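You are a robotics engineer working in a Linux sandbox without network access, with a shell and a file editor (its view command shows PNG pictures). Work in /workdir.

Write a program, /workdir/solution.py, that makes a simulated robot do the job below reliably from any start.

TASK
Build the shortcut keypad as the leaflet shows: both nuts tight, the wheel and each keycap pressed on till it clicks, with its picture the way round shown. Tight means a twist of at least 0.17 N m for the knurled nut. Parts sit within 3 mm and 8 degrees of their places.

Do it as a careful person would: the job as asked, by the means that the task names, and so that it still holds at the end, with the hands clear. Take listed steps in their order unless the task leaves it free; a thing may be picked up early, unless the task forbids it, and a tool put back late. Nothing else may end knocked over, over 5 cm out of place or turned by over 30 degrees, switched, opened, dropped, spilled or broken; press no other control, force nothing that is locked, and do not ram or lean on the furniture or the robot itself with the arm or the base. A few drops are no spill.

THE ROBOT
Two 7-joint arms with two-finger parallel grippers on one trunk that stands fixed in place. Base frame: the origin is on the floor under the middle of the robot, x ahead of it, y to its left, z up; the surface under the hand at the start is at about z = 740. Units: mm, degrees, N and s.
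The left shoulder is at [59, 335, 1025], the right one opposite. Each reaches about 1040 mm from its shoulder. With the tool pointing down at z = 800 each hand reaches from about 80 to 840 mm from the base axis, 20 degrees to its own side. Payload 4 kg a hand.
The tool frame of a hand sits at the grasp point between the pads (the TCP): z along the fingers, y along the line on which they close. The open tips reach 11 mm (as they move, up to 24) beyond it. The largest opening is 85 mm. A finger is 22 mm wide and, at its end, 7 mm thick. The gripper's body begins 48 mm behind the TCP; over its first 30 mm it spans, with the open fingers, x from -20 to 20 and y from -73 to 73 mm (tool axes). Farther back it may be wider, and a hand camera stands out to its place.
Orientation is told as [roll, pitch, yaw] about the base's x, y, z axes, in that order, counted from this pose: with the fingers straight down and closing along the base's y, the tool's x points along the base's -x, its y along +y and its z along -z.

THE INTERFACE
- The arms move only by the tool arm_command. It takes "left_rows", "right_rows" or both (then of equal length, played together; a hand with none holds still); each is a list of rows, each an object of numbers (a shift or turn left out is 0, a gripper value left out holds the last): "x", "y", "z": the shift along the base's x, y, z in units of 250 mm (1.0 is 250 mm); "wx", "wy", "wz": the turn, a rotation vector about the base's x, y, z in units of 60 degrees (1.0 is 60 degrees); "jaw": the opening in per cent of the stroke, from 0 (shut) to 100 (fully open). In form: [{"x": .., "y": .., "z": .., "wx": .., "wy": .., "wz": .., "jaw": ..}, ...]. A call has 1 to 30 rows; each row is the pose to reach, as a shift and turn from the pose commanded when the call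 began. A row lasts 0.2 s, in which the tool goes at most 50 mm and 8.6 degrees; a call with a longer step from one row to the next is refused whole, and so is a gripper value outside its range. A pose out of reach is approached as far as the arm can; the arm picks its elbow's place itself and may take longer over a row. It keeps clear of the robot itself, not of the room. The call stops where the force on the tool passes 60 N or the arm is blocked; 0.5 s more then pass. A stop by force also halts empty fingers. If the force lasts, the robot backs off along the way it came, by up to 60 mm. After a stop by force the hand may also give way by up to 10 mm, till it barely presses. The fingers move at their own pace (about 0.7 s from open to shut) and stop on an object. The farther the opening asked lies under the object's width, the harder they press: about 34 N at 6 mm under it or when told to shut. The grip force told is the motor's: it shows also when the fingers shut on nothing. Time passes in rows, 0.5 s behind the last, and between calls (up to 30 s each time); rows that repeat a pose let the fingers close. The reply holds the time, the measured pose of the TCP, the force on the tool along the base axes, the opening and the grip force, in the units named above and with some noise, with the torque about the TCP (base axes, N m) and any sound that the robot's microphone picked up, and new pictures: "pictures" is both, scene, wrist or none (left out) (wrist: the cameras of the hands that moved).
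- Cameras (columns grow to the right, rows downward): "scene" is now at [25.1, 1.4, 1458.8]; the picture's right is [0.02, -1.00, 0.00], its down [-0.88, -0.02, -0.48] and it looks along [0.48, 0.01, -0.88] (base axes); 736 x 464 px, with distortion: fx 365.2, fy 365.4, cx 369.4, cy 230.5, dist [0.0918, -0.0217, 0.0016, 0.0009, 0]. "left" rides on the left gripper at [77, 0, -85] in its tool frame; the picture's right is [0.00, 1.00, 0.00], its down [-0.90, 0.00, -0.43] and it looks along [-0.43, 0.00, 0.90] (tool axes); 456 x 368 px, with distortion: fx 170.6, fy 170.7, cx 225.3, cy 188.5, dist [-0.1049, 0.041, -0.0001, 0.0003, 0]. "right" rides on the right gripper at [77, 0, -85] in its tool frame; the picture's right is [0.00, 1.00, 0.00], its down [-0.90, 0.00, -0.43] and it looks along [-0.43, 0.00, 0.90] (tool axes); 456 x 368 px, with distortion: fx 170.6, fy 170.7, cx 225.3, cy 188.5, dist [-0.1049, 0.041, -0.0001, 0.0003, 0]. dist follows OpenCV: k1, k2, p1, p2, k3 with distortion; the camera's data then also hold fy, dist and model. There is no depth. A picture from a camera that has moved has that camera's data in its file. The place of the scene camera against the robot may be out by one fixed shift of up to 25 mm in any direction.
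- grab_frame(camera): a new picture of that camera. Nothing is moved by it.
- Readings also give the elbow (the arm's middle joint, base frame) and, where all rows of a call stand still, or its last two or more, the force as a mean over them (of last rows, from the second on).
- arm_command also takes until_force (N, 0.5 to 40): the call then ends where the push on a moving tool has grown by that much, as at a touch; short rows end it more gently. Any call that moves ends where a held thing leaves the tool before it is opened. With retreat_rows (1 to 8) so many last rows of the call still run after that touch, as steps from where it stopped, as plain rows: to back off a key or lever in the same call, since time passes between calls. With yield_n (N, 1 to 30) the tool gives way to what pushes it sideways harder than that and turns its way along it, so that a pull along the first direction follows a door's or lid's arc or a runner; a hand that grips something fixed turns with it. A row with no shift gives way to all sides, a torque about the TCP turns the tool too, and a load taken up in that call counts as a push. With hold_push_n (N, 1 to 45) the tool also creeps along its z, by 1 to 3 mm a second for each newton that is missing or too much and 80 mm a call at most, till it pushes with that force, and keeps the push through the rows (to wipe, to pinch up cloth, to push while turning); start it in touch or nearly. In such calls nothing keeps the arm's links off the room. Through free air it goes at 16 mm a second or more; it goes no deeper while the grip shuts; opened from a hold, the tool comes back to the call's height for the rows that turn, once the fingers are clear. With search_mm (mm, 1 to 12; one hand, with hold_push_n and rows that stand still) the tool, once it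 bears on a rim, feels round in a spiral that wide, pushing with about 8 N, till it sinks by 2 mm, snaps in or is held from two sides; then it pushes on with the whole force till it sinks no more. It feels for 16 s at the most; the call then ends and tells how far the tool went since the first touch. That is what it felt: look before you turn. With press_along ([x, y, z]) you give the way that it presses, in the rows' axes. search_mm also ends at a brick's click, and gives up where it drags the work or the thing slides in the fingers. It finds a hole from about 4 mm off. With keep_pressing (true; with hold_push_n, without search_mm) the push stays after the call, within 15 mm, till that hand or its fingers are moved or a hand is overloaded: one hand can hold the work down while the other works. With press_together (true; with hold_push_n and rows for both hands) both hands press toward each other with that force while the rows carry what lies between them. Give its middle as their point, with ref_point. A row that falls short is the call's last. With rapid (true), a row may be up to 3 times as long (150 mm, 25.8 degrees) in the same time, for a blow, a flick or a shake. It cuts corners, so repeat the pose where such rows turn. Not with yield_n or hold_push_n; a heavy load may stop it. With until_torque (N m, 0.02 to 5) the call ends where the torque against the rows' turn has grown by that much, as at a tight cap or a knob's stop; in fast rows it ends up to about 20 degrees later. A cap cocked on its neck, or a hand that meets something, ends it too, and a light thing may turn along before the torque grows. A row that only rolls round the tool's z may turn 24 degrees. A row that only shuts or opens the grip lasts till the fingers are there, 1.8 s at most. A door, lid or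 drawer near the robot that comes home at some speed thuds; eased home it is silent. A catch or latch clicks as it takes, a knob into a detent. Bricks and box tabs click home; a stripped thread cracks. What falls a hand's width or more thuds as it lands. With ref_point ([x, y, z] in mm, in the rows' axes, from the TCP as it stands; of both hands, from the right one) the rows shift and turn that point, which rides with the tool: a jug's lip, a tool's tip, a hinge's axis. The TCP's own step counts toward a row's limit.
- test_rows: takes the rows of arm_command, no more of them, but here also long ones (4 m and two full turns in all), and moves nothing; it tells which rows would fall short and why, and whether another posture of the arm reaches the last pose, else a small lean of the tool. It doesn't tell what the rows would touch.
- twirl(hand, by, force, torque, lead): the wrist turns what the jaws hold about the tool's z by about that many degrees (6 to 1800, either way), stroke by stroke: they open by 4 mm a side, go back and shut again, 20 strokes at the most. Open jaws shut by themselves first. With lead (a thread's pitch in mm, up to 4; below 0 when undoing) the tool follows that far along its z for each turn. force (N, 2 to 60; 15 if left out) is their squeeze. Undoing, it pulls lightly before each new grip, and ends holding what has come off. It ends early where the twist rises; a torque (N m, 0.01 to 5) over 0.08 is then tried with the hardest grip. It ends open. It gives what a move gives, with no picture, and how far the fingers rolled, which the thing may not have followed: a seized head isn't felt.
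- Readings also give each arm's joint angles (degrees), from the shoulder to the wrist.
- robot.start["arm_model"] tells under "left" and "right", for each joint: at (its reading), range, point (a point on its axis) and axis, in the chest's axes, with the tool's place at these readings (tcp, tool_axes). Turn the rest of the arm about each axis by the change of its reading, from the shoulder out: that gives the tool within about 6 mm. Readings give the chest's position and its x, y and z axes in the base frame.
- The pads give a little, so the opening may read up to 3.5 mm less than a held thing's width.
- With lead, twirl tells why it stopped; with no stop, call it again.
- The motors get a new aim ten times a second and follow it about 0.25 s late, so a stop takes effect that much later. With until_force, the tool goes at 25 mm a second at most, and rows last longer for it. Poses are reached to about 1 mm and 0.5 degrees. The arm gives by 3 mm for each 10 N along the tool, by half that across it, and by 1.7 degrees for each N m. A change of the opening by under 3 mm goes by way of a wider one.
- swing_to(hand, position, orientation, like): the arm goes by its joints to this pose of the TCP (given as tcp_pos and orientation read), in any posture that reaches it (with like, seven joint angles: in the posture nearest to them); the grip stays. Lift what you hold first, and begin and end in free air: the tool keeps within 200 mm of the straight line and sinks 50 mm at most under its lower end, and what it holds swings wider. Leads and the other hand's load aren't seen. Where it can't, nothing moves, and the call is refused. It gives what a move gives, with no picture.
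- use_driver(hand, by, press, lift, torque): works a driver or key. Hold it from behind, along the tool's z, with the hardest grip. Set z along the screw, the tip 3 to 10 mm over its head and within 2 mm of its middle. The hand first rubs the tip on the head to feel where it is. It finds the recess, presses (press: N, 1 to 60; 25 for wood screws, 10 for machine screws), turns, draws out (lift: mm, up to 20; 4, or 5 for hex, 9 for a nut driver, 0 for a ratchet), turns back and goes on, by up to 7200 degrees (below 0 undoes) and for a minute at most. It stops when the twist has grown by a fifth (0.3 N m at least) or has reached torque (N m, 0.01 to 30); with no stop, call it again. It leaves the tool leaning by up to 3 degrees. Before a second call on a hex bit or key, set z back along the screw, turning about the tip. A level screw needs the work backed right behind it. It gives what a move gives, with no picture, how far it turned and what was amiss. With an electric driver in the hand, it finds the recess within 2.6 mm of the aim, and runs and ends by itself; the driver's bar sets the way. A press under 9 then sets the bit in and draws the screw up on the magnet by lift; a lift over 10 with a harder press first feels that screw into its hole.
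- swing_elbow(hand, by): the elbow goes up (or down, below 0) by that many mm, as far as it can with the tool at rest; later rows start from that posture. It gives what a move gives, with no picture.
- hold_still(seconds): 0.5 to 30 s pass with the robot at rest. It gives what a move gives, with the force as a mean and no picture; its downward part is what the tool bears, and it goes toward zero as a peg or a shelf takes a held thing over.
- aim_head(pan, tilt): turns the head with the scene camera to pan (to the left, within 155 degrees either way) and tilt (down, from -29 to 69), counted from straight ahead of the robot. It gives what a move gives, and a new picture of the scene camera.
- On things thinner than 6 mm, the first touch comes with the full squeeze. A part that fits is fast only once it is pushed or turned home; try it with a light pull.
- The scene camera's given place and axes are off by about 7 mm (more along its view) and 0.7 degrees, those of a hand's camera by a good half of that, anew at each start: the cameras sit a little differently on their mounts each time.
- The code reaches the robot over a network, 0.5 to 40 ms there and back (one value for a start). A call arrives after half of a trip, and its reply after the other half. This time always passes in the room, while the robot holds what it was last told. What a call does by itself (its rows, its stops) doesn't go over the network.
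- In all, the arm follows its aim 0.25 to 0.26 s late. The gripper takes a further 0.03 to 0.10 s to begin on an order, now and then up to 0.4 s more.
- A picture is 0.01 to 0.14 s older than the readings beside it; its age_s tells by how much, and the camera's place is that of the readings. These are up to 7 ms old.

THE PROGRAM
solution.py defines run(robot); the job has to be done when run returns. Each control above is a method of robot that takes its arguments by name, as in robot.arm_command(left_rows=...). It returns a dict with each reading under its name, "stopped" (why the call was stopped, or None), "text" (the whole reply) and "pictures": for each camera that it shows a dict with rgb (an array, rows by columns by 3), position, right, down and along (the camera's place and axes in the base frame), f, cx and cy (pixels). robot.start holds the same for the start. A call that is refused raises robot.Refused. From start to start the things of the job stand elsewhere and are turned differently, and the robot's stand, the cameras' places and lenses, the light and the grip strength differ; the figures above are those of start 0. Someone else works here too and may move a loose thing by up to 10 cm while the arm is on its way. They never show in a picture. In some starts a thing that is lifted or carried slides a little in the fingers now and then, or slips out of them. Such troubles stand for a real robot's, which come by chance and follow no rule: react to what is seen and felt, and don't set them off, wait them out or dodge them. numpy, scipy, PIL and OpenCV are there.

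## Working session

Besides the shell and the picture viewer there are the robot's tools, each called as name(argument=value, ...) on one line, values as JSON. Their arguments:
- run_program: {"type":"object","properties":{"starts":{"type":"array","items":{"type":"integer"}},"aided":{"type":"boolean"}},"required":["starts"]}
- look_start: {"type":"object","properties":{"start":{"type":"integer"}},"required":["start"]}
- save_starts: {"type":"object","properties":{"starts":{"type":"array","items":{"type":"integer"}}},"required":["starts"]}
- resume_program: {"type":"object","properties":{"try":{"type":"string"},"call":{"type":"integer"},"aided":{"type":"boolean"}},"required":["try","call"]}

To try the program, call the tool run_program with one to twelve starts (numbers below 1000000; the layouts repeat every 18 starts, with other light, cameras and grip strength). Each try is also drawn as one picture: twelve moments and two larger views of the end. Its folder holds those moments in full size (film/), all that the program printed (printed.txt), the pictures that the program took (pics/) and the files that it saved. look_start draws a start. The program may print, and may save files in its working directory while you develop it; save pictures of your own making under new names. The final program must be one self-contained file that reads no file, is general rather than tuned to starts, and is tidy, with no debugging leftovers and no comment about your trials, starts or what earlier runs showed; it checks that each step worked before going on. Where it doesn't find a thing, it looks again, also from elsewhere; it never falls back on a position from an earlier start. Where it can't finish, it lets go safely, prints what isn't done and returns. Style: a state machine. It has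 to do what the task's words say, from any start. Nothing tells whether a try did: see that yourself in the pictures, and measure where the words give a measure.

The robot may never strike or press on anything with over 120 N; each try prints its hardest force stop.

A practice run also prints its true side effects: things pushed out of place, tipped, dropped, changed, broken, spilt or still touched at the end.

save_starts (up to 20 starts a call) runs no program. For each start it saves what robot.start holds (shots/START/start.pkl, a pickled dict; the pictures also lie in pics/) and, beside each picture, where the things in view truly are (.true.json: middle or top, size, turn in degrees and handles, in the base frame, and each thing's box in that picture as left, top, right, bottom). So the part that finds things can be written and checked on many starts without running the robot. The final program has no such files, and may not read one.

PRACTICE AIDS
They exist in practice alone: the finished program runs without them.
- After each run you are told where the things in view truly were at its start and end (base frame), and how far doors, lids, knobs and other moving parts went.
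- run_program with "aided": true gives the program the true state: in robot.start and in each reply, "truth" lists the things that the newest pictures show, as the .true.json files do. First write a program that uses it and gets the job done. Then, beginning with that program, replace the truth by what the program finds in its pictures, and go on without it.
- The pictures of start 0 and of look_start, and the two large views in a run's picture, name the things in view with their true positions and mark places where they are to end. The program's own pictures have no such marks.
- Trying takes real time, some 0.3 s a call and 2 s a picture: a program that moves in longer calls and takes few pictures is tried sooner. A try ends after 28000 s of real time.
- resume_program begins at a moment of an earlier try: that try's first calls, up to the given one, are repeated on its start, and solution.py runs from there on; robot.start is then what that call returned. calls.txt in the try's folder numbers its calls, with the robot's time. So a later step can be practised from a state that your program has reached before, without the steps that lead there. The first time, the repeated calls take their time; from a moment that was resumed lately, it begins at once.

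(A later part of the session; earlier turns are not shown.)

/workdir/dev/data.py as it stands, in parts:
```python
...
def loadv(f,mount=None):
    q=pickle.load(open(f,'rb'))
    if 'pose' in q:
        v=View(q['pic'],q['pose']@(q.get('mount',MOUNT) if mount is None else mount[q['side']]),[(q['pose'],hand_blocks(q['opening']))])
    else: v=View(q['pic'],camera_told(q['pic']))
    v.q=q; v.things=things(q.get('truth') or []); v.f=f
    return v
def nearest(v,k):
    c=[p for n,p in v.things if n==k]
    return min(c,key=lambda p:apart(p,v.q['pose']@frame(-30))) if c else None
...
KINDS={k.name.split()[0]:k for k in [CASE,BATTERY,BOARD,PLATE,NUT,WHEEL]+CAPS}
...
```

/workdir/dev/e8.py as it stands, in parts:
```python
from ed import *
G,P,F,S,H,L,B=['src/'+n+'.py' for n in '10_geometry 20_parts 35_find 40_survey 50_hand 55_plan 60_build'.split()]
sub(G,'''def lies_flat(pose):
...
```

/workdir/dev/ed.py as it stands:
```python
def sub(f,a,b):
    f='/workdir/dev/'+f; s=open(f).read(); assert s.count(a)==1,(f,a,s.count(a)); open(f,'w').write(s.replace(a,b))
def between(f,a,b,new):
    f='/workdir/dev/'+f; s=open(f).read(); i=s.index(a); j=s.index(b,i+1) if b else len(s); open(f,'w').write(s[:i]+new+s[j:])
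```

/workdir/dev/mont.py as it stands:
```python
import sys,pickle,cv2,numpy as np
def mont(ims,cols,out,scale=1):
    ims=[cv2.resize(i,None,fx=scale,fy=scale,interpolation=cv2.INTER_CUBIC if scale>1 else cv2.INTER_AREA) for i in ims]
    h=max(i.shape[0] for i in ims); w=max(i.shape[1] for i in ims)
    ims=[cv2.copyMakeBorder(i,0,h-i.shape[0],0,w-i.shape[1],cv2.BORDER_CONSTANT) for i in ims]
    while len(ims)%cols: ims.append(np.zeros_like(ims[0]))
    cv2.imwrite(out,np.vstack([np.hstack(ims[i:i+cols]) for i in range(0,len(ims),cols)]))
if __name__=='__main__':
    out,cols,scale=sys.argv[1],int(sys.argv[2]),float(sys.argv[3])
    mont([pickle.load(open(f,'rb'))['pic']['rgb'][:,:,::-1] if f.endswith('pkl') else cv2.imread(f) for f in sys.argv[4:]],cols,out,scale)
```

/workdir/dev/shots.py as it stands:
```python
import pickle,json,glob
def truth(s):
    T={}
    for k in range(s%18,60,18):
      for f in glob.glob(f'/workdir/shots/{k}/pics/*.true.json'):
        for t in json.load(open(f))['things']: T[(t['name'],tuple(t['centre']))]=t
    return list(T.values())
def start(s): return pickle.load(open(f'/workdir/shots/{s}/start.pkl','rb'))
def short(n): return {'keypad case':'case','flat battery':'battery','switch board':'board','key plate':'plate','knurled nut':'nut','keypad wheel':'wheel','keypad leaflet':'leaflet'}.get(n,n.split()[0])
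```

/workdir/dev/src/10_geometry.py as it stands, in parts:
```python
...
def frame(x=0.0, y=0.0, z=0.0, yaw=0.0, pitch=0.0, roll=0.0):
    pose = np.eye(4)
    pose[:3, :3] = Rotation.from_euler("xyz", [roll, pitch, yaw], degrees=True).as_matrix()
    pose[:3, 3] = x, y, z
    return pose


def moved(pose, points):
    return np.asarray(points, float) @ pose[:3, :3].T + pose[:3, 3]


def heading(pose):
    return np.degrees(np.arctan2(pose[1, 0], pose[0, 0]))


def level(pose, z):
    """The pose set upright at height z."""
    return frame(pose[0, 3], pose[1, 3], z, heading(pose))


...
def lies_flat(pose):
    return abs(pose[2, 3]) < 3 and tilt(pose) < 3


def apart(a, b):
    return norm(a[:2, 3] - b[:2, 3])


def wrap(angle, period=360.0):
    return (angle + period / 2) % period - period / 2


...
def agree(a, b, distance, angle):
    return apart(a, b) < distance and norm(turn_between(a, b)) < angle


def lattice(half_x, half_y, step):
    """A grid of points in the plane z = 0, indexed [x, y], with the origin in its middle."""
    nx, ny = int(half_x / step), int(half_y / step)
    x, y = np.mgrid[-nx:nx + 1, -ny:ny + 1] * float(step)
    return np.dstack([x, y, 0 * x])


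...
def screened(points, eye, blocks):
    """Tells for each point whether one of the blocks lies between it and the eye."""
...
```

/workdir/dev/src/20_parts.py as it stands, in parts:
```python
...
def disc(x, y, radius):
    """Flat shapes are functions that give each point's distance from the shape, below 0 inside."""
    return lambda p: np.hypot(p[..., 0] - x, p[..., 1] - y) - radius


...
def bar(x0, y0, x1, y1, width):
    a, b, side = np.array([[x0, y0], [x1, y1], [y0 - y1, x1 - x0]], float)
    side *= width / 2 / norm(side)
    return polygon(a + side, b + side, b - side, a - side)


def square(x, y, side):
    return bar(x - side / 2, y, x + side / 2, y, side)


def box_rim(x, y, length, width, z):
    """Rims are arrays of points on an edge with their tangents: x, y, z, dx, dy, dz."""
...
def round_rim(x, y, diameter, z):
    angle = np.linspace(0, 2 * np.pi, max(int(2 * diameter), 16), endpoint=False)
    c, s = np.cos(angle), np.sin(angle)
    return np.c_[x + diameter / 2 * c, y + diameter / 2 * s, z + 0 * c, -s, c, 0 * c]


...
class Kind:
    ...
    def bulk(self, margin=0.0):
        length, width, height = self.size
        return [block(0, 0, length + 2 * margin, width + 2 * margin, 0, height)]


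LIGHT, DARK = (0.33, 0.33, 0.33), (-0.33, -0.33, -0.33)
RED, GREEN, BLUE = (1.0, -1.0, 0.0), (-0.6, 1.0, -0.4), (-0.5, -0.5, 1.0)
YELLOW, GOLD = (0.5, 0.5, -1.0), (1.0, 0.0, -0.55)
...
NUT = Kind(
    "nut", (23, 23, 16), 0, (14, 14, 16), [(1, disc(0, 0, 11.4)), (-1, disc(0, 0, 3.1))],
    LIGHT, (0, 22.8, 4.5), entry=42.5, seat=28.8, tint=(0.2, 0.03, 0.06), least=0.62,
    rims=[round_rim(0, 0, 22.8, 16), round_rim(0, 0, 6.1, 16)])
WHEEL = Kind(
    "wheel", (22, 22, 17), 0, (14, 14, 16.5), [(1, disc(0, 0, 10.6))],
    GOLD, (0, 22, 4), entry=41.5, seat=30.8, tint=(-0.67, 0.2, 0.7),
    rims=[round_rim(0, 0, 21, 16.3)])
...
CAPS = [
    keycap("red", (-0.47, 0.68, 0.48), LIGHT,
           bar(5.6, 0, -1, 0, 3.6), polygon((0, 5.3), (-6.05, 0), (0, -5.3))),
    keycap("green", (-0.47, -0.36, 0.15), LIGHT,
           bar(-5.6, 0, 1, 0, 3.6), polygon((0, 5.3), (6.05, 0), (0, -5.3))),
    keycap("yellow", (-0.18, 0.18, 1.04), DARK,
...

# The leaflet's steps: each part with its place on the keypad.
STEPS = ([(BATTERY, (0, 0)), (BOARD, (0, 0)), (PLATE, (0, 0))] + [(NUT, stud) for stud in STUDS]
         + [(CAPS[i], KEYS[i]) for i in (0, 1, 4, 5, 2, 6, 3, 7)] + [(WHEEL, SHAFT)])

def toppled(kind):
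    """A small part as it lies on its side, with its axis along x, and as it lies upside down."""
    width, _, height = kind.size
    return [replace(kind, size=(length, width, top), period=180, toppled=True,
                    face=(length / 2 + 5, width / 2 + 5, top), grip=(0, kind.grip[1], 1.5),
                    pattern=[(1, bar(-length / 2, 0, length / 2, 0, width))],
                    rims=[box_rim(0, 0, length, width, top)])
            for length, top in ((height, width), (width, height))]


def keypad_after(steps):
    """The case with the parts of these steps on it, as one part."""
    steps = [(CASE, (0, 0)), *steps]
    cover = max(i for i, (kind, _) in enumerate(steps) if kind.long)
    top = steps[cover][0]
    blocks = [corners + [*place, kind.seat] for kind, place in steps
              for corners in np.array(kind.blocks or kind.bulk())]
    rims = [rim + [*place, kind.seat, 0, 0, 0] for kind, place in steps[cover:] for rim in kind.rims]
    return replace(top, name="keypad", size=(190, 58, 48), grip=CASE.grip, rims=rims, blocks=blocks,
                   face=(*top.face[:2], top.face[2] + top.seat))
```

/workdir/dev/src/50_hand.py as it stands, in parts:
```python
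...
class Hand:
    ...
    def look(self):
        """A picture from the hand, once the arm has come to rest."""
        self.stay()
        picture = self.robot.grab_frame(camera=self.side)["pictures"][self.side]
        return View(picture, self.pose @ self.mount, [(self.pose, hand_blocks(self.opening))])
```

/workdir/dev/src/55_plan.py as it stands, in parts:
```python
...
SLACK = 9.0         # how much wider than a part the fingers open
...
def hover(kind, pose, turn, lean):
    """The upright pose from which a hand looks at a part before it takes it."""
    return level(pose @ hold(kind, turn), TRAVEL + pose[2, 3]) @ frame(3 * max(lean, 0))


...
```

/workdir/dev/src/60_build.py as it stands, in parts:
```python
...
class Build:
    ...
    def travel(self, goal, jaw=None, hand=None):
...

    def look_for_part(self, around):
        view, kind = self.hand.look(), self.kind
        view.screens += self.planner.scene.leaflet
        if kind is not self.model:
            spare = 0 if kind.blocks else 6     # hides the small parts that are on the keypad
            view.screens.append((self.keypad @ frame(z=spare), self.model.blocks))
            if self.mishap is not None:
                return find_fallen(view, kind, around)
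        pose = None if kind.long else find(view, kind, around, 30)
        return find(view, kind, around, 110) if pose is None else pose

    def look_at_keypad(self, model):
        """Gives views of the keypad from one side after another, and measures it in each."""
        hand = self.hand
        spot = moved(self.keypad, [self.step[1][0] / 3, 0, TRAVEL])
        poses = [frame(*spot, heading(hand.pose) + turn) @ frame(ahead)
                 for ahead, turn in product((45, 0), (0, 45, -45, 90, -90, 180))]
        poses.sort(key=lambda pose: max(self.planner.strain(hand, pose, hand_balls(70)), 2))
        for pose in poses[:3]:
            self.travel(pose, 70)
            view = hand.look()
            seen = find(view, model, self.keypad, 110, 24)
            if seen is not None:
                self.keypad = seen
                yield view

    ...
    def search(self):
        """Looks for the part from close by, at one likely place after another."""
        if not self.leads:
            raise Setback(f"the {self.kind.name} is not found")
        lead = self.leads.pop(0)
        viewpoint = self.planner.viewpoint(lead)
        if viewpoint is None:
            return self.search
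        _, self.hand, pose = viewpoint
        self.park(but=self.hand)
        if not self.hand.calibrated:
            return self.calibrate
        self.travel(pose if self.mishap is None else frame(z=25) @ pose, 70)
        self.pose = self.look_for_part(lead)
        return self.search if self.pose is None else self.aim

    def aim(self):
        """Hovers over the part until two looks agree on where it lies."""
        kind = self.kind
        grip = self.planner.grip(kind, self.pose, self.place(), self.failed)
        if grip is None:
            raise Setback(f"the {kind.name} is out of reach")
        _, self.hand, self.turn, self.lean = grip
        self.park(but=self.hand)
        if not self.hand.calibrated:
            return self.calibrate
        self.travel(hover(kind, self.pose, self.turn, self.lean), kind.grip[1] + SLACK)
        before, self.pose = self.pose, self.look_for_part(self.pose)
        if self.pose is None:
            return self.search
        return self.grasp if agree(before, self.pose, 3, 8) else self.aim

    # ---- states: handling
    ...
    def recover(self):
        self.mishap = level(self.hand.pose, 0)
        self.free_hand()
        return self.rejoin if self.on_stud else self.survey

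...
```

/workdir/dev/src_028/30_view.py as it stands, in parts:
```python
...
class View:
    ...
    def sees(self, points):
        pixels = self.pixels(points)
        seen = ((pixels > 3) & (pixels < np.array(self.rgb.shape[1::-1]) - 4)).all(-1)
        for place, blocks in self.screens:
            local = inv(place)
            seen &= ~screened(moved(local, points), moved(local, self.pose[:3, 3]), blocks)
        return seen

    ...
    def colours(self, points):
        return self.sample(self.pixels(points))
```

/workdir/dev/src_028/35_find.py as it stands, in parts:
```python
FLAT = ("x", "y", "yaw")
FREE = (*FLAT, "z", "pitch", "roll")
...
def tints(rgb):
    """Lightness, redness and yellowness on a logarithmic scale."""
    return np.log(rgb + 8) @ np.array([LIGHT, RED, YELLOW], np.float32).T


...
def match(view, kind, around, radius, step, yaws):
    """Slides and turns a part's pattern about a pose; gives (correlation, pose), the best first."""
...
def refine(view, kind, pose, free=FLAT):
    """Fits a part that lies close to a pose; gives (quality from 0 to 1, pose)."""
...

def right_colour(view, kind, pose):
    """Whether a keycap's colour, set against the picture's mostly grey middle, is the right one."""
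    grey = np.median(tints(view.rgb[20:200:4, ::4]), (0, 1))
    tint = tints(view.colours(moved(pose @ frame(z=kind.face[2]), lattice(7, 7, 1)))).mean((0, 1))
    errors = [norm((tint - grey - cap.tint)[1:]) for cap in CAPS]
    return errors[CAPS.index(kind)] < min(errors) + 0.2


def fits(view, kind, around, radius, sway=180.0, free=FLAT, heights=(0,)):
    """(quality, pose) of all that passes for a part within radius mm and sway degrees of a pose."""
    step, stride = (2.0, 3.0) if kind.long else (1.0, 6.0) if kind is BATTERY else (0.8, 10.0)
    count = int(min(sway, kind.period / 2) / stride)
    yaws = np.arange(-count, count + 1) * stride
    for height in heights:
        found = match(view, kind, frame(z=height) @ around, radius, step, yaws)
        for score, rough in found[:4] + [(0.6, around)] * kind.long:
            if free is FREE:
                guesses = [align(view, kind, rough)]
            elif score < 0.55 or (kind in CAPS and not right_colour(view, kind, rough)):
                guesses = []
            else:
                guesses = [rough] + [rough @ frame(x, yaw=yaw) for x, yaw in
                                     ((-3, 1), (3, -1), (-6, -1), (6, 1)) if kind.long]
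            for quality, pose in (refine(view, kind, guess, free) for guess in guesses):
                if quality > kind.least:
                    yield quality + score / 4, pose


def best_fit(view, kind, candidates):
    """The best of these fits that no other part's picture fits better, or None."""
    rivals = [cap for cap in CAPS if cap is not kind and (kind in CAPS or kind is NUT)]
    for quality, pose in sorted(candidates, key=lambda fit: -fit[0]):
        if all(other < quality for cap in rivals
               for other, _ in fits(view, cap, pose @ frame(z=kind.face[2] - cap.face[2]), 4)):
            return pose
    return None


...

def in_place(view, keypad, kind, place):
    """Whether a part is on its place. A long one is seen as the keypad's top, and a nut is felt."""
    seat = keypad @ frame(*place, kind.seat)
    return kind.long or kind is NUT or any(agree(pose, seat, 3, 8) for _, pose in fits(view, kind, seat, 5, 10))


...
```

View /tmp/a.png

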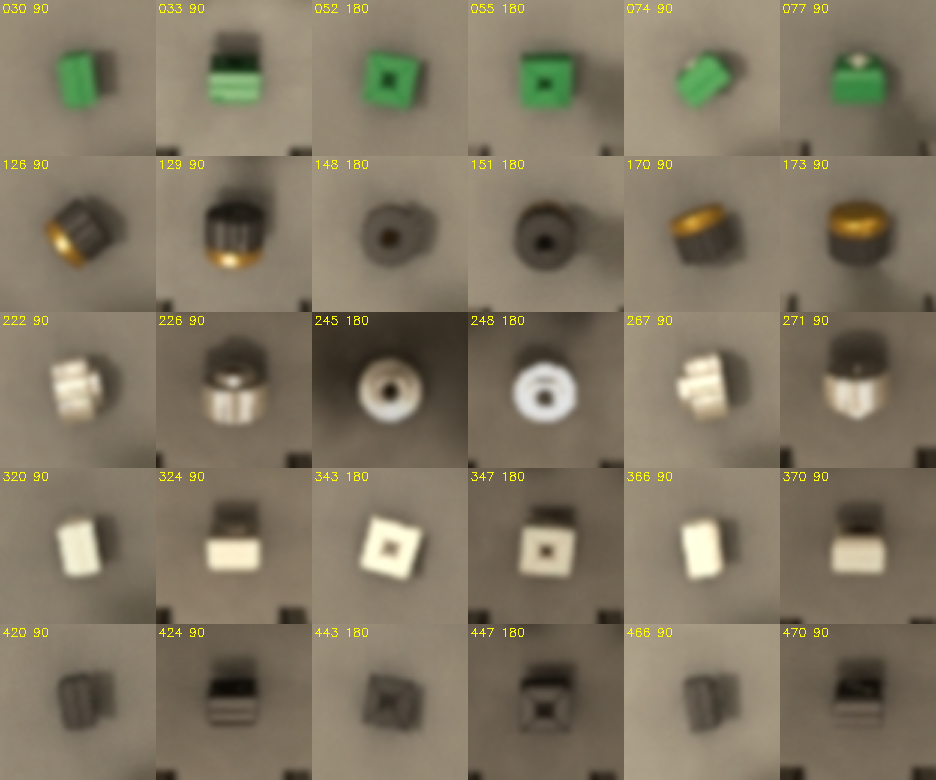

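```bash
cd /workdir/dev; cat > e9.py <<'E'
from ed import *
G,P,F,S,H,L,B=['src/'+n+'.py' for n in '10_geometry 20_parts 35_find 40_survey 50_hand 55_plan 60_build'.split()]
between(P,"def toppled(kind):","def keypad_after(steps):","")
sub(P,'''# The leaflet's steps: each''','''
def toppled(kind, top, period, contrast, rims, *pattern):
    """A small part upside down, or on its side with its top towards -x, as seen from above."""
    width, _, height = kind.size
    length = width + height - top
    return replace(kind, size=(length, width, top), face=(length / 2 + 5, width / 2 + 5, top),
                   period=period, contrast=contrast, rims=rims, pattern=pattern,
                   grip=(0, kind.grip[1], 1.5), least=0.3, toppled=True)


def toppled_cap(cap):
    lightness, *colour = cap.tint
    body = colour / norm(colour) @ [RED, YELLOW] if norm(colour) > 0.2 else LIGHT if lightness > 0 else DARK
    return [toppled(cap, 18, 180, body, [box_rim(0, 0, 11.6, 18, 18)], (1, bar(-5.8, 0, 5.8, 0, 18))),
            toppled(cap, 12.6, 90, body, [box_rim(0, 0, 18, 18, 12.6)], (1, square(0, 0, 18)))]


TOPPLED = {
    NUT: [toppled(NUT, 23, 360, LIGHT, [box_rim(-2, 0, 12, 22, 17)],
                  (1, bar(-8, 0, 4, 0, 21)), (1, bar(0, 0, 8, 0, 11))),
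          toppled(NUT, 16, 0, LIGHT, [round_rim(0, 0, 22.8, 12), round_rim(0, 0, 6.1, 16)], *NUT.pattern)],
    WHEEL: [toppled(WHEEL, 22, 360, DARK, [box_rim(0, 0, 17, 21, 16)],
                    (-0.3, bar(-8.5, 0, 0, 0, 19)), (1, bar(-4.5, 0, 8.5, 0, 21))),
            toppled(WHEEL, 17, 0, DARK, [round_rim(0, 0, 22, 17), round_rim(0, 0, 6.5, 17)],
                    (1, disc(0, 0, 11)), (2, disc(0, 0, 3.2)))],
    **{cap: toppled_cap(cap) for cap in CAPS}}

# The leaflet's steps: each''')
E
python3 e9.py; cat > ttop.py <<'E'
from data import *
for f in sorted(glob.glob('/workdir/runs/%s/v*.pkl'%sys.argv[1])):
    v=loadv(f)
    for t in v.q['truth']:
        n=short(t['name'])
        if (t['tilt']>45 or n=='nut' and v.q['kind']=='nut') and n in KINDS and KINDS[n] in TOPPLED and apart(frame(*t['centre']),v.q['pose'])<100:
            k=KINDS[n]; c=frame(*t['centre'][:2],0,t['yaw']+(0 if k in CAPS else 90)); s=''
            for kk in [k]+TOPPLED[k]:
                r=max(fits(v,kk,c@frame(5,5,0,20),100),key=lambda a:a[0],default=None)
                s+=' | %.2f %5.1f %5.1f %4.0f'%(r[0],*(inv(c)@r[1])[:2,3],wrap(heading(inv(c)@r[1]),kk.period or 1)) if r else ' |'+' '*22
            print(f.split('/v')[-1][:3],'%-6s %3d'%(n,t['tilt']),s)
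E
python3 ttop.py '031*'
```

```text
030 green   90  |                       | 0.99   0.3   0.2   -0 | 0.70  -2.3   0.9    3
033 green   90  |                       | 0.74  -4.3   2.6   90 | 0.88  -1.9   0.1    2
052 green  180  |                       | 0.82  -1.1   2.5   89 | 0.96   0.1  -0.1   -1
055 green  180  |                       | 0.83  -2.6  -2.7   90 | 1.04  -0.3   0.1    0
074 green   90  |                       | 0.95  -0.2   0.1    2 | 0.76   1.3  -0.5    1
077 green   90  |                       | 0.92  -0.3   0.1    1 | 0.89  -0.7  -0.1    3
126 wheel   90  |                       | 0.74  93.9   3.6 -153 | 0.66  -4.9  -0.6   -0
129 wheel   90  | 0.66  34.4 102.3   -0 | 0.76 110.7 -17.2 -150 | 0.73 112.3 -26.6   -0
148 wheel  180  |                       | 0.57   6.9   3.0  135 | 0.82  -0.0   0.2   -0
151 wheel  180  |                       | 0.58 -63.3   4.1   44 | 0.67  37.3 -45.4   -0
170 wheel   90  | 0.66 -53.5 -50.4   -0 | 0.74   5.3   4.4 -176 | 0.65   0.5   4.2   -0
173 wheel   90  | 0.72 -53.8 -50.2   -0 | 0.76   1.1   0.5 -171 | 0.58  -0.3   0.4   -0
200 nut      0  | 1.13   0.1   0.5   -0 | 0.72  -1.2  -1.1   47 | 0.94   1.2   1.6   -0
203 nut      0  | 1.07   0.2   0.4   -0 | 0.71  81.3   3.3 -150 | 0.93   0.8   2.0   -0
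222 nut     90  |                       | 0.80  -0.3  -4.8  178 |                      
226 nut     90  |                       | 0.60  13.4  62.2   27 |                      
245 nut    180  | 1.03  -1.1   0.5   -0 | 0.86  96.2 -67.1  155 | 1.12  -0.4   0.3   -0
248 nut    180  | 0.94  -0.7   2.2   -0 | 0.72  -2.2   5.2  119 | 1.13  -0.3   0.4   -0
267 nut     90  |                       | 0.93  -0.1  -0.9   -1 |                      
271 nut     90  |                       | 0.76  59.3  15.1  145 |                      
290 nut      0  | 1.14   0.3  -0.0    0 | 0.72   0.8  -2.6  100 | 1.07  -0.1   0.5    0
320 white   90  |                       | 0.99  -1.1  -0.5   -0 | 0.82   2.1   0.4    0
324 white   90  |                       | 1.16  -0.9  -0.2    0 | 0.81   4.7   0.0    0
343 white  180  | 0.66  -0.7  -0.3   92 | 0.71  23.3 118.4   75 | 1.01   0.1  -0.4   -0
347 white  180  | 0.81 -66.3 -84.1 -127 | 0.96  -0.2   0.3   -1 | 1.07  -1.0   0.4   -0
366 white   90  |                       | 1.00   0.2  -0.1   -0 | 0.76   2.4   0.6    0
370 white   90  |                       | 0.92   0.4   0.3   -1 | 0.83   4.3   0.3    1
420 black   90  |                       | 0.77  36.4 -82.6  -90 | 0.68   2.2   1.6   -2
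424 black   90  |                       | 0.88 -46.0 -14.7  -37 | 0.70   8.4   0.7   -2
443 black  180  |                       | 0.74 -11.3 104.1   57 | 0.79  -0.5   1.2   -1
447 black  180  |                       | 0.77  39.6  97.1   55 | 0.77   1.5 100.4  -33
466 black   90  |                       | 0.86  40.0 -82.2  -88 | 0.71   3.1   0.7   -2
470 black   90  |                       | 0.87 -44.2 -16.0  -35 | 0.73   9.6  -0.6    0
```

```bash
cd /workdir/dev; cat > t.py <<'E'
from data import *
for f in sorted(glob.glob('/workdir/runs/031*/v*.pkl')):
    v=loadv(f); v.screens.append((v.q['keypad']@frame(z=6),keypad_after(STEPS[:3]).blocks))
    for t in v.q['truth']:
        n=short(t['name'])
        if (t['tilt']>45) and n in KINDS and KINDS[n] in TOPPLED and 20<apart(frame(*t['centre']),v.q['pose'])<100:
            k=KINDS[n]; c=frame(*t['centre'][:2],0,t['yaw']+(0 if k in CAPS else 90)); s=''
            for kk in TOPPLED[k]:
                cnt=int(kk.period/20)
                for sc,p in match(v,kk,c@frame(5,5,0,20),90,1,np.arange(-cnt,cnt+1)*10)[:3]:
                    q,p2=refine(v,kk,p)
                    s+=' [%.2f %.2f %3.0f %4.0f]'%(sc,q,apart(c,p),wrap(heading(inv(c)@p),kk.period or 1))
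                s+=' |'
            print(f.split('/v')[-1][:3],'%-6s %3d'%(n,t['tilt']),s)
E
python3 t.py; cat taim.py
```

```text
030 green   90  [0.97 0.75   1    0] | [0.86 0.46   0   10] |
052 green  180  [0.82 0.61   1  -90] | [0.98 0.71   1    0] |
074 green   90  [0.96 0.71   1    0] | [0.88 0.54   0    0] |
126 wheel   90  [0.75 0.44   9  -60] [0.68 0.26  83   30] [0.66 0.30 107   40] | [0.78 0.44   7   -0] [0.59 0.22  44   -0] [0.57 0.36  91   -0] |
148 wheel  180  [0.75 0.41   6  130] [0.67 0.38  55 -180] [0.66 0.36 115 -110] | [0.86 0.61   3   -0] [0.56 0.26  42   -0] [0.51 0.36  58   -0] |
170 wheel   90  [0.85 0.53   5 -180] [0.66 0.27  57   50] [0.59 0.39  85 -150] | [0.79 0.45   3   -0] [0.56 0.22  84   -0] [0.52 0.19 101   -0] |
222 nut     90  [0.86 0.65   2 -180] [0.58 0.37  62 -100] [0.55 0.19  98 -150] | [0.49 0.43   3    0] |
245 nut    180  [0.74 0.55   1  -40] [0.52 0.21  70 -160] [0.51 0.20  65  -10] | [0.83 0.91   1   -0] [0.41 0.16  72   -0] |
267 nut     90  [0.86 0.72   3    0] [0.58 0.36  64 -110] [0.54 0.25  91 -140] | [0.48 0.32   2    0] [0.40 0.17  95    0] |
320 white   90  [0.93 0.75   1    0] [0.71 0.54  63  -40] [0.53 0.38  78   30] | [0.78 0.62   1    0] [0.62 0.36  67  -30] [0.51 0.32  91  -20] |
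343 white  180  [0.66 0.78   1    0] [0.53 0.42  69   60] [0.49 0.41 120   60] | [0.92 0.77   0    0] [0.70 0.34  69    0] [0.45 0.18  78   40] |
366 white   90  [0.94 0.77   0    0] [0.72 0.58  62  -30] [0.54 0.29  75   20] | [0.75 0.58   2   10] [0.62 0.37  65  -30] [0.47 0.22  97   10] |
420 black   90  [0.75 0.33   6   70] [0.71 0.41  54   40] [0.71 0.60  87  -80] | [0.91 0.45   3    0] [0.62 0.34  46    0] [0.62 0.38  58   10] |
443 black  180  [0.76 0.31   3   80] [0.64 0.38  52  -10] [0.53 0.62  87  -20] | [0.90 0.54   1    0] [0.53 0.33  50  -10] [0.53 0.23  87  -30] |
466 black   90  [0.80 0.42   5  -20] [0.72 0.68  88  -80] [0.69 0.49  54   40] | [0.92 0.50   5    0] [0.62 0.27  48    0] [0.62 0.41  59    0] |
from data import *
E={}; only=sys.argv[1].split(',')
for r in sys.argv[2:]:
  for f in sorted(glob.glob('/workdir/runs/'+r+'/v*_aim.pkl')+glob.glob('/workdir/runs/'+r+'/v*_search.pkl')):
    v=loadv(f); n=v.q['kind'].split()[0]; n='case' if n=='keypad' else n
    if only!=['all'] and n not in only: continue
    tp=nearest(v,n); kind=KINDS[n]
    if tp is None or tp[2,3]>1 or apart(tp,v.q['pose']@frame(-20))>35: continue
    g=sorted(fits(v,kind,frame(*tp[:2,3]+[3,-4]),20),key=lambda a:-a[0])
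    if not g: print(f[-26:],n,'MISS',[(round(float(s),2),round(float(refine(v,kind,p)[0]),2)) for s,p in match(v,kind,tp,5,1,[0])[:1]]); continue
    p=g[0][1]; e=(inv(v.q['pose'])[:3,:3]@(p-tp)[:3,3])[:2]; q=refine(v,kind,p)[0]
    if np.abs(e).max()>1.4: print(f[-26:],n,e)
    E.setdefault(n,[]).append([*e,wrap(heading(p)-heading(tp),kind.period) if kind.period else 0,q,4*(g[0][0]-q)])
for k,e in E.items(): e=np.array(e); print('%-8s'%k,len(e),'mean',e.mean(0),'sd',e.std(0)[:3],'max',np.abs(e).max(0)[:3],'min',e.min(0)[3:])
```

```bash
cd /workdir/dev; nproc; time python3 taim.py red,green,yellow,blue,white,black,orange,purple,nut,wheel '02[678]*' | cut -c1-150
```

```text
2
ns/027_start9/v641_aim.pkl wheel [-0.09  1.41]
28_start23/v393_search.pkl green MISS [(0.57, -0.01)]
28_start23/v474_search.pkl green MISS [(0.59, 0.02)]
28_start23/v555_search.pkl green MISS [(0.56, -0.01)]
28_start23/v636_search.pkl green MISS [(0.6, 0.07)]
28_start23/v685_search.pkl green MISS []
28_start23/v717_search.pkl green MISS [(0.62, 0.1)]
nut      82 mean [-0.07 -0.07  0.    0.88  0.9 ] sd [0.32 0.36 0.  ] max [1.06 0.82 0.  ] min [0.79 0.81]
red      32 mean [ 0.13 -0.15 -0.    0.75  0.96] sd [0.3  0.38 1.08] max [0.87 0.89 2.  ] min [0.69 0.94]
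green    42 mean [ 0.01 -0.13 -0.05  0.76  0.96] sd [0.33 0.33 0.93] max [0.79 0.81 2.  ] min [0.69 0.92]
white    30 mean [-0.06 -0.23  0.07  0.77  0.97] sd [0.35 0.44 0.77] max [0.88 0.87 1.5 ] min [0.68 0.93]
black    26 mean [-0.16 -0.06 -0.15  0.73  0.94] sd [0.43 0.43 0.89] max [0.84 0.94 2.  ] min [0.65 0.91]
yellow   28 mean [-0.06 -0.1  -0.5   0.75  0.96] sd [0.31 0.29 0.95] max [0.85 0.73 3.5 ] min [0.68 0.93]
orange   26 mean [-0.23 -0.05  1.4   0.71  0.93] sd [0.31 0.34 1.21] max [0.79 0.88 3.5 ] min [0.61 0.86]
blue     26 mean [-0.07 -0.06 -0.13  0.73  0.93] sd [0.37 0.41 0.79] max [0.99 0.9  1.5 ] min [0.64 0.88]
purple   26 mean [-0.   -0.14  0.12  0.77  0.97] sd [0.43 0.39 0.98] max [0.87 0.82 2.5 ] min [0.72 0.94]
wheel    29 mean [-0.35  0.17  0.    0.7   0.95] sd [0.38 0.54 0.  ] max [1.05 1.41 0.  ] min [0.54 0.87]
real	0m49.082s
user	0m44.486s
sys	0m0.670s
```

```bash
cd /workdir/dev; cat > e10.py <<'E'
from ed import *
G,P,F,S,H,L,B=['src/'+n+'.py' for n in '10_geometry 20_parts 35_find 40_survey 50_hand 55_plan 60_build'.split()]
between(P,"def toppled(kind,","# The leaflet's steps: each",'''def toppled(kind, top, period, contrast, *pattern, rims=()):
    """A small part upside down, or on its side with its top towards -x, as seen from above."""
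    width, _, height = kind.size
    length = width + height - top
    return replace(kind, size=(length, width, top), face=(length / 2 + 5, width / 2 + 5, top),
                   period=period, contrast=contrast, pattern=pattern, rims=rims,
                   grip=(0, kind.grip[1], 1.5), least=kind.least if rims else 0.34, toppled=True)


def toppled_cap(cap):
    lightness, *colour = cap.tint
    body = colour / norm(colour) @ [RED, YELLOW] if norm(colour) > 0.2 else LIGHT if lightness > 0 else DARK
    return [toppled(cap, 18, 180, body, (1, bar(-5.8, 0, 5.8, 0, 18))),
            toppled(cap, 12.6, 90, body, (1, square(0, 0, 18)))]


TOPPLED = {
    NUT: [toppled(NUT, 23, 180, LIGHT, (1, bar(-6.3, 0, 6.3, 0, 21))),
          toppled(NUT, 16, 0, LIGHT, *NUT.pattern,
                  rims=[round_rim(0, 0, 22.8, 12), round_rim(0, 0, 6.1, 16)])],
    WHEEL: [toppled(WHEEL, 22, 360, GOLD, (1, bar(-8.5, 0, 0, 0, 19)), (-0.7, bar(-4.5, 0, 8.5, 0, 21))),
            toppled(WHEEL, 17, 0, DARK, (1, disc(0, 0, 11)), (2, disc(0, 0, 3.2)))],
    **{cap: toppled_cap(cap) for cap in CAPS}}

''')
sub(F,'''def right_colour(view, kind, pose):
    """Whether a keycap's colour, set against the picture's mostly grey middle, is the right one."""
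    grey = np.median(tints(view.rgb[20:200:4, ::4]), (0, 1))
    tint = tints(view.colours(moved(pose @ frame(z=kind.face[2]), lattice(7, 7, 1)))).mean((0, 1))
    errors = [norm((tint - grey - cap.tint)[1:]) for cap in CAPS]
    return errors[CAPS.index(kind)] < min(errors) + 0.2
''','''def plausible(view, kind, pose):
    """Whether a small part has grey table around it, and a keycap has the right colour."""
    grey = np.median(tints(view.rgb[20:200:4, ::4]), (0, 1))
    if kind in CAPS:
        face = tints(view.colours(moved(pose @ frame(z=kind.face[2]), lattice(7, 7, 1))))
        errors = [norm((face.mean((0, 1)) - grey - cap.tint)[1:]) for cap in CAPS]
        if errors[CAPS.index(kind)] > min(errors) + 0.2:
            return False
    rim = round_rim(0, 0, 36, 0)[None, :, :3]
    if pose[2, 3] > 1:
        return not view.sees(moved(level(pose, 0), rim / 4)).any()
    seen = view.sees(moved(pose, rim)) & ~screened(rim, moved(inv(pose), view.pose[:3, 3]), kind.bulk(3))
    around = tints(view.colours(moved(pose, rim))) - grey
    foreign = (around[..., 0] > 0.35) | (norm(around[..., 1:], axis=2) > 0.25)
    return (foreign & seen).sum() <= 0.25 * seen.sum()
''')
sub(F,"elif score < 0.55 or (kind in CAPS and not right_colour(view, kind, rough)):","elif score < 0.55 or not (kind.blocks or plausible(view, kind, rough)):")
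E
python3 e10.py; cat > t.py <<'E'
from data import *
def frac(view,kind,pose):
    grey = np.median(tints(view.rgb[20:200:4, ::4]), (0, 1))
    rim = round_rim(0, 0, 36, 0)[None, :, :3]
    seen = view.sees(moved(pose, rim)) & ~screened(rim, moved(inv(pose), view.pose[:3, 3]), kind.bulk(3))
    a = (tints(view.colours(moved(pose, rim))) - grey)[seen]
    return np.array([np.percentile(a[:,0],75),np.percentile(norm(a[:,1:],axis=1),75),seen.mean(),((a[:,0]>.35)|(norm(a[:,1:],axis=1)>.25)).mean()])
R=[]
for f in sorted(glob.glob('/workdir/runs/02[5678]*/v*_aim.pkl')+glob.glob('/workdir/runs/02[5678]*/v*_search.pkl')):
    v=loadv(f); n=v.q['kind'].split()[0]
    if n not in KINDS or KINDS[n].blocks: continue
    v.screens.append((v.q['keypad']@frame(z=6),keypad_after(STEPS[:v.q['done']]).blocks))
    tp=nearest(v,n)
    if tp is None or tp[2,3]>1 or apart(tp,v.q['pose']@frame(-20))>75: continue
    R.append((frac(v,KINDS[n],level(tp,0)),f[-28:],n))
for i in (0,1,3):
    for r in sorted(R,key=lambda r:-r[0][i])[:5]: print(r)
    print()
for f in ['v363_search','v366_aim']:
    v=loadv('/workdir/runs/028_start34/'+f+'.pkl'); print(frac(v,KINDS['white'],frame(492,-528 if 'se' in f else -534)))
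E
python3 t.py
```

```text
(array([0.36, 0.02, 0.42, 0.4 ]), 'uns/028_start33/v235_aim.pkl', 'nut')
(array([0.36, 0.05, 0.42, 0.37]), 'uns/028_start24/v227_aim.pkl', 'nut')
(array([0.31, 0.04, 0.42, 0.03]), 'uns/028_start22/v172_aim.pkl', 'nut')
(array([0.3 , 0.04, 0.42, 0.  ]), 'uns/028_start22/v200_aim.pkl', 'nut')
(array([0.29, 0.04, 0.42, 0.  ]), 'uns/028_start22/v144_aim.pkl', 'nut')

(array([0.21, 0.22, 0.75, 0.  ]), 'uns/028_start32/v317_aim.pkl', 'red')
(array([0.08, 0.17, 0.51, 0.  ]), 'uns/028_start23/v143_aim.pkl', 'nut')
(array([-0.77,  0.13,  0.54,  0.  ]), 's/027_start9/v638_search.pkl', 'wheel')
(array([-0.26,  0.11,  0.89,  0.  ]), '/026_start12/v361_search.pkl', 'green')
(array([-0.27,  0.11,  0.9 ,  0.  ]), '/026_start12/v473_search.pkl', 'orange')

(array([0.36, 0.02, 0.42, 0.4 ]), 'uns/028_start33/v235_aim.pkl', 'nut')
(array([0.36, 0.05, 0.42, 0.37]), 'uns/028_start24/v227_aim.pkl', 'nut')
(array([0.22, 0.03, 0.42, 0.1 ]), 'uns/028_start33/v135_aim.pkl', 'nut')
(array([0.28, 0.04, 0.42, 0.03]), 'uns/028_start22/v158_aim.pkl', 'nut')
(array([0.31, 0.04, 0.42, 0.03]), 'uns/028_start22/v172_aim.pkl', 'nut')

[-0.02  0.16  0.92  0.12]
[0.12 0.18 0.74 0.08]
```

```bash
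cd /workdir/dev; cat > t.py <<'E'
from data import *
def frac(view,kind,pose):
    top=pose@frame(z=kind.face[2])
    body=np.median(tints(view.colours(moved(top,box_rim(0,0,14,14,0)[None,:,:3]))),(0,1))
    rim = round_rim(0, 0, 36, 0)[None, :, :3]
    seen = view.sees(moved(top, rim))
    d=norm(tints(view.colours(moved(top, rim)))-body,axis=2)
    return np.array([((d<t)&seen).mean() for t in (.15,.2,.3)])
R=[]
for f in sorted(glob.glob('/workdir/runs/02[5678]*/v*_aim.pkl')+glob.glob('/workdir/runs/02[5678]*/v*_search.pkl')):
    v=loadv(f); n=v.q['kind'].split()[0]
    if n not in KINDS or KINDS[n] not in CAPS: continue
    v.screens.append((v.q['keypad']@frame(z=6),keypad_after(STEPS[:v.q['done']]).blocks))
    tp=nearest(v,n)
    if tp is None or tp[2,3]>1 or apart(tp,v.q['pose']@frame(-20))>75: continue
    R.append((frac(v,KINDS[n],level(tp,0)),f[-28:],n))
for n in 'white black green red purple'.split(): print(n,np.max([r[0] for r in R if r[2]==n],0))
for f in ['v363_search','v366_aim']:
    v=loadv('/workdir/runs/028_start34/'+f+'.pkl'); print(frac(v,KINDS['white'],frame(492,-528 if 'se' in f else -534,0,96)))
E
python3 t.py; cat tfalse.py
```

```text
white [0.   0.1  0.19]
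black [0.18 0.42 0.93]
green [0. 0. 0.]
red [0. 0. 0.]
purple [0. 0. 0.]
[0.25 0.29 0.29]
[0.17 0.19 0.26]
from data import *
M=pickle.load(open('mounts.pkl','rb'))
F={};Tq={}
for r in RUNS:
    S=Survey(loadv(r+'/scene.pkl'),{})
    for f in sorted(glob.glob(r+'/v??_*.pkl')):
        if '_cal_' in f: continue
        v=loadv(f,M[r]); v.screens+=S.leaflet; around=level(v.q['pose']@frame(-45),0)
        for n,kind in KINDS.items():
            if kind.long: continue
            step,stride=(1.,6.) if kind is BATTERY else (.8,10.)
            c=int(kind.period/2/stride)
            for score,rough in match(v,kind,around,110,step,np.arange(-c,c+1)*stride)[:4]:
                if score<.55 or (kind in CAPS and not right_colour(v,kind,rough)): continue
                q,p=refine(v,kind,rough)
                m,tp=min(v.things,key=lambda t:apart(t[1],p))
                d=apart(p,around)
                if m==n and apart(tp,p)<5 and abs(wrap(heading(tp)-heading(p),kind.period or 1))<10: Tq.setdefault(n,[]).append((q,score,d))
                elif q>.3: F.setdefault(n,[]).append((round(q,2),round(score,2),m,int(apart(tp,p)),int(d)))
pickle.dump((F,Tq),open('/tmp/f.pkl','wb'))
for n in Tq:
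    a=np.array(Tq[n]); near=a[a[:,2]<50]; far=a[a[:,2]>=50]
    print(n,'near',len(near),near[:,:2].min(0),'far',len(far),np.percentile(far[:,0],[0,20,50]),np.percentile(far[:,1],[0,20,50]),'\n   false',len(F.get(n,[])),*['%.2f/%.2f %s %d d%d;'%x for x in sorted(F.get(n,[]))[::-1][:7]])
```

```bash
cd /workdir/dev; cat > e11.py <<'E'
from ed import *
G,P,F,S,H,L,B=['src/'+n+'.py' for n in '10_geometry 20_parts 35_find 40_survey 50_hand 55_plan 60_build'.split()]
between(F,"def plausible(","def fits(",'''def right_colour(view, cap, pose):
    """Whether a keycap's colour is right against the grey table, and ends at the cap's edges."""
    grey = np.median(tints(view.rgb[20:200:4, ::4]), (0, 1))
    face, beyond = (tints(view.colours(moved(pose @ frame(z=cap.face[2]), points)))
                    for points in (lattice(7, 7, 1), round_rim(0, 0, 36, 0)[None, :, :3]))
    errors = [norm((face.mean((0, 1)) - grey - other.tint)[1:]) for other in CAPS]
    spreads = (norm(beyond - np.median(face[[0, -1]], (0, 1)), axis=2) < 0.15).mean() > 0.12
    blends = pose[2, 3] > 1 or cap.tint[0] < -0.6       # with the white plate, or with shadows
    return errors[CAPS.index(cap)] < min(errors) + 0.2 and (blends or not spreads)


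''')
sub(F,"elif score < 0.55 or not (kind.blocks or plausible(view, kind, rough)):","elif score < 0.55 or (kind in CAPS and not right_colour(view, kind, rough)):")
between(F,"def best_fit(","def in_place(",'''def unrivalled(view, kind, quality, top):
    """Whether no other small part fits better than that with its top at this pose."""
    rivals = [] if kind.blocks else [other for other in (NUT, *CAPS) if other.name != kind.name]
    return all(fit[0] < quality for other in rivals
               for fit in fits(view, other, top @ frame(z=-other.face[2]), 5))


def best_fit(view, candidates):
    """(kind, pose) of the best of these (quality, pose, kind) that has no rival; None if none."""
    for quality, pose, kind in sorted(candidates, key=lambda fit: -fit[0]):
        if unrivalled(view, kind, quality, pose @ frame(z=kind.face[2])):
            return kind, pose
    return None, None


def find(view, kind, *where):
    return best_fit(view, [(*fit, kind) for fit in fits(view, kind, *where)])[1]


def find_fallen(view, part, around):
    """(kind, pose) of a part that may have toppled, or have come to lie on top of others."""
    around, candidates = level(around, 0), []
    free, heights = (FREE, (5, 20, 35)) if part.blocks else (FLAT, {NUT.seat, part.seat + 2})
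    for kind in (part, *TOPPLED.get(part, ())):
        candidates += [(*fit, kind) for fit in fits(view, kind, around, 110)]
        for quality, pose in fits(view, kind, around, 70, 180, free, heights):
            borne = part.blocks or not view.sees(moved(level(pose, 0), [[0, 0, 0]])).any()
            if borne and pose[2, 3] > 0 and not lies_flat(pose):
                candidates.append((quality - 0.04, pose, kind))
    return best_fit(view, candidates)


''')
between(B,"    def look_for_part(","    def look_at_keypad(",'''    def look_for_part(self, around):
        """Looks where the part lies, and after a mishap also how; tells whether it is seen."""
        view = self.hand.look()
        kind = self.step[0] if self.kind.toppled else self.kind
        view.screens += self.planner.scene.leaflet
        view.screens += [(level(grasp, 9), kind.bulk(9)) for grasp in self.failed
                         if sum(apart(grasp, other) < 15 for other in self.failed) > 3]
        if kind is not self.model:
            spare = 0 if kind.blocks else 6     # hides the small parts that are on the keypad
            view.screens.append((self.keypad @ frame(z=spare), self.model.blocks))
        if kind is not self.model and self.mishap is not None:
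            seen, self.pose = find_fallen(view, kind, around)
            self.kind = seen or kind
        else:
            self.pose = None if kind.long else find(view, kind, around, 30)
            self.pose = find(view, kind, around, 110) if self.pose is None else self.pose
        return self.pose is not None

''')
sub(B,'''        self.pose = self.look_for_part(lead)
        return self.search if self.pose is None else self.aim
''','''        return self.aim if self.look_for_part(lead) else self.search
''')
sub(B,'''        self.travel(hover(kind, self.pose, self.turn, self.lean), kind.grip[1] + SLACK)
        before, self.pose = self.pose, self.look_for_part(self.pose)
        if self.pose is None:
            return self.search
        return self.grasp if agree(before, self.pose, 3, 8) else self.aim
''','''        before, jaw = self.pose, kind.grip[1] + SLACK * (2 if kind.toppled else 1)
        self.travel(hover(kind, before, self.turn, self.lean), jaw)
        if not self.look_for_part(before):
            return self.search
        return self.grasp if self.kind is kind and agree(before, self.pose, 3, 8) else self.aim
''')
sub(L,"TRAVEL + pose[2, 3]) @ frame(3 * max(lean, 0))","TRAVEL + pose[2, 3]) @ frame(70 if kind.toppled else 3 * lean)")
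sub(B,"        self.mishap = level(self.hand.pose, 0)\n","        self.mishap = level(self.hand.pose, 0) @ frame(yaw=90)  # a toppled part is next tried crosswise\n")
E
python3 e11.py; cat > ttop.py <<'E'
from data import *
import time
for r in sys.argv[1:]:
  for f in sorted(glob.glob('/workdir/runs/%s/v*.pkl'%r)):
    v=loadv(f); v.screens.append((v.q['keypad']@frame(z=6),keypad_after(STEPS[:v.q['done']]).blocks))
    for t in v.q['truth']:
        n=short(t['name'])
        if n==v.q['kind'].split()[0] and v.q['state'] in('aim','search','survey') and KINDS[n] in TOPPLED and apart(frame(*t['centre']),v.q['pose'])<130:
            k=KINDS[n]; c=frame(*t['centre'][:2],0,t['yaw']+(0 if k in CAPS else 90)); t0=time.time()
            kk,p=find_fallen(v,k,v.q['pose']@frame(-40))
            got=None if kk is None else 90*([k]+TOPPLED[k]).index(kk)
            if got==0==t['tilt'] and apart(p,c)<2 and p[2,3]==0: continue
            print(f.split('/v')[-1][:3],'%-6s %3d'%(n,t['tilt']),'off %3d'%apart(c,v.q['pose']@frame(-77)),got,'' if kk is None else ((inv(c)@p)[:3,3],round(wrap(heading(inv(c)@p),kk.period or 1))),'%.1fs'%(time.time()-t0))
E
python3 ttop.py '031*' 028_start23 028_start34 028_start33
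```

```text
030 green   90 off  34 90 (array([-0.16, -0.76,  0.  ]), 0) 2.2s
033 green   90 off  76 180 (array([-0.68,  0.29,  0.  ]), 1) 2.3s
052 green  180 off  35 180 (array([-0.37,  0.27,  0.  ]), 0) 2.1s
055 green  180 off  76 180 (array([-1.75,  0.28,  0.  ]), 0) 2.2s
074 green   90 off  38 90 (array([-0.52,  1.  ,  0.  ]), 0) 2.1s
077 green   90 off  78 180 (array([0.28, 0.49, 0.  ]), -1) 2.3s
126 wheel   90 off  38 90 (array([-2.25, -1.53,  0.  ]), 178) 5.0s
129 wheel   90 off  76 180 (array([-9.35,  2.09,  0.  ]), 0) 5.3s
148 wheel  180 off  36 None  3.4s
151 wheel  180 off  74 None  5.1s
170 wheel   90 off  35 0 (array([ 81.24, -93.79,   0.  ]), 0) 4.9s
173 wheel   90 off  78 90 (array([-0.79,  0.61,  0.  ]), 3) 5.3s
222 nut     90 off  37 90 (array([ 1.43, -2.55,  0.  ]), -2) 2.6s
226 nut     90 off  76 90 (array([ 0.88, -0.38,  0.  ]), -2) 3.0s
245 nut    180 off  35 180 (array([-0.43,  0.32,  0.  ]), 0) 2.4s
248 nut    180 off  76 180 (array([-0.32,  0.36,  0.  ]), 0) 3.5s
267 nut     90 off  38 90 (array([-1.17, -3.08,  0.  ]), -3) 2.7s
271 nut     90 off  79 90 (array([-2.22, -1.51,  0.  ]), -9) 2.9s
320 white   90 off  41 90 (array([-0.45, -0.42,  0.  ]), 1) 4.3s
324 white   90 off  79 90 (array([-0.5 , -0.22,  0.  ]), 0) 5.2s
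343 white  180 off  35 180 (array([-0.02, -0.15,  0.  ]), 0) 5.4s
347 white  180 off  78 180 (array([-0.37,  0.44,  0.  ]), -1) 5.1s
366 white   90 off  33 90 (array([ 0.3 , -0.01,  0.  ]), 0) 4.5s
370 white   90 off  75 90 (array([0.75, 0.31, 0.  ]), -2) 5.3s
420 black   90 off  35 180 (array([3.13, 0.99, 0.  ]), 2) 4.8s
424 black   90 off  77 90 (array([11.46, -0.1 ,  0.  ]), 1) 5.1s
443 black  180 off  35 180 (array([1.43, 0.82, 0.  ]), 1) 4.1s
447 black  180 off  76 90 (array([15.15, -1.42,  0.  ]), -6) 5.5s
466 black   90 off  33 180 (array([3.97, 0.39, 0.  ]), 1) 5.2s
470 black   90 off  78 90 (array([10.74, -0.9 ,  0.  ]), 2) 5.1s
140 nut      0 off  34 180 (array([-0.62, -0.08,  0.  ]), 0) 1.6s
235 nut      0 off  39 0 (array([ 36.5 , -53.96,   0.  ]), 0) 1.4s
238 nut      0 off  41 0 (array([ 36.41, -53.83,   0.  ]), 0) 2.3s
390 green   90 off 100 90 (array([4.7 , 0.19, 0.  ]), 89) 2.1s
393 green   90 off  43 90 (array([1.63, 0.1 , 0.  ]), 88) 2.3s
396 green   90 off 158 180 (array([137.71, 123.92,   0.  ]), -38) 2.3s
419 green   90 off 178 180 (array([137.49, 124.38,   0.  ]), 35) 2.4s
442 green   90 off  56 90 (array([1.14, 0.84, 0.  ]), -89) 2.1s
453 green   90 off 136 180 (array([ 0.4 , -1.75,  0.  ]), 1) 2.2s
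474 green   90 off  44 90 (array([ 1.53, -0.34,  0.  ]), 87) 2.0s
477 green   90 off 154 180 (array([137.64, 124.1 ,   0.  ]), 23) 2.8s
500 green   90 off 178 180 (array([137.69, 124.43,   0.  ]), -38) 2.3s
523 green   90 off  65 90 (array([1.1 , 1.41, 0.  ]), -88) 2.0s
534 green   90 off 135 180 (array([ 0.18, -1.88,  0.  ]), 0) 2.1s
555 green   90 off  44 90 (array([ 1.7, -0.3,  0. ]), 86) 2.0s
558 green   90 off 154 180 (array([137.82, 123.7 ,   0.  ]), -43) 2.7s
581 green   90 off 178 180 (array([137.39, 124.31,   0.  ]), 41) 2.3s
604 green   90 off  64 90 (array([1.36, 1.34, 0.  ]), -89) 2.0s
615 green   90 off 136 180 (array([ 0.52, -1.93,  0.  ]), 4) 2.2s
636 green   90 off  43 90 (array([ 1.56, -0.16,  0.  ]), 88) 2.1s
639 green   90 off 154 180 (array([137.7 , 123.91,   0.  ]), -17) 3.0s
662 green   90 off 178 180 (array([137.31, 123.95,   0.  ]), -39) 2.6s
685 green   90 off  63 90 (array([0.81, 0.78, 0.  ]), -89) 2.2s
696 green   90 off 135 180 (array([ 0.09, -1.76,  0.  ]), 0) 2.3s
717 green   90 off  42 90 (array([ 1.64, -0.31,  0.  ]), 87) 2.3s
720 green   90 off 155 180 (array([137.72, 124.19,   0.  ]), -26) 2.5s
743 green   90 off 179 180 (array([138.14, 124.27,   0.  ]), 39) 2.5s
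766 green   90 off  56 90 (array([1.36, 0.68, 0.  ]), 90) 2.2s
777 green   90 off 135 180 (array([ 0.48, -1.29,  0.  ]), -1) 2.2s
102 nut      0 off  71 0 (array([-44.94, -30.71,   0.  ]), 0) 2.5s
105 nut      0 off 108 0 (array([-44.78, -30.98,   0.  ]), 0) 3.2s
132 nut      0 off  36 180 (array([-0.62,  0.17,  0.  ]), 0) 3.2s
135 nut      0 off  26 0 (array([73.89, 61.29,  0.  ]), 0) 3.0s
232 nut      0 off  38 180 (array([0.72, 0.82, 0.  ]), 0) 2.6s
```

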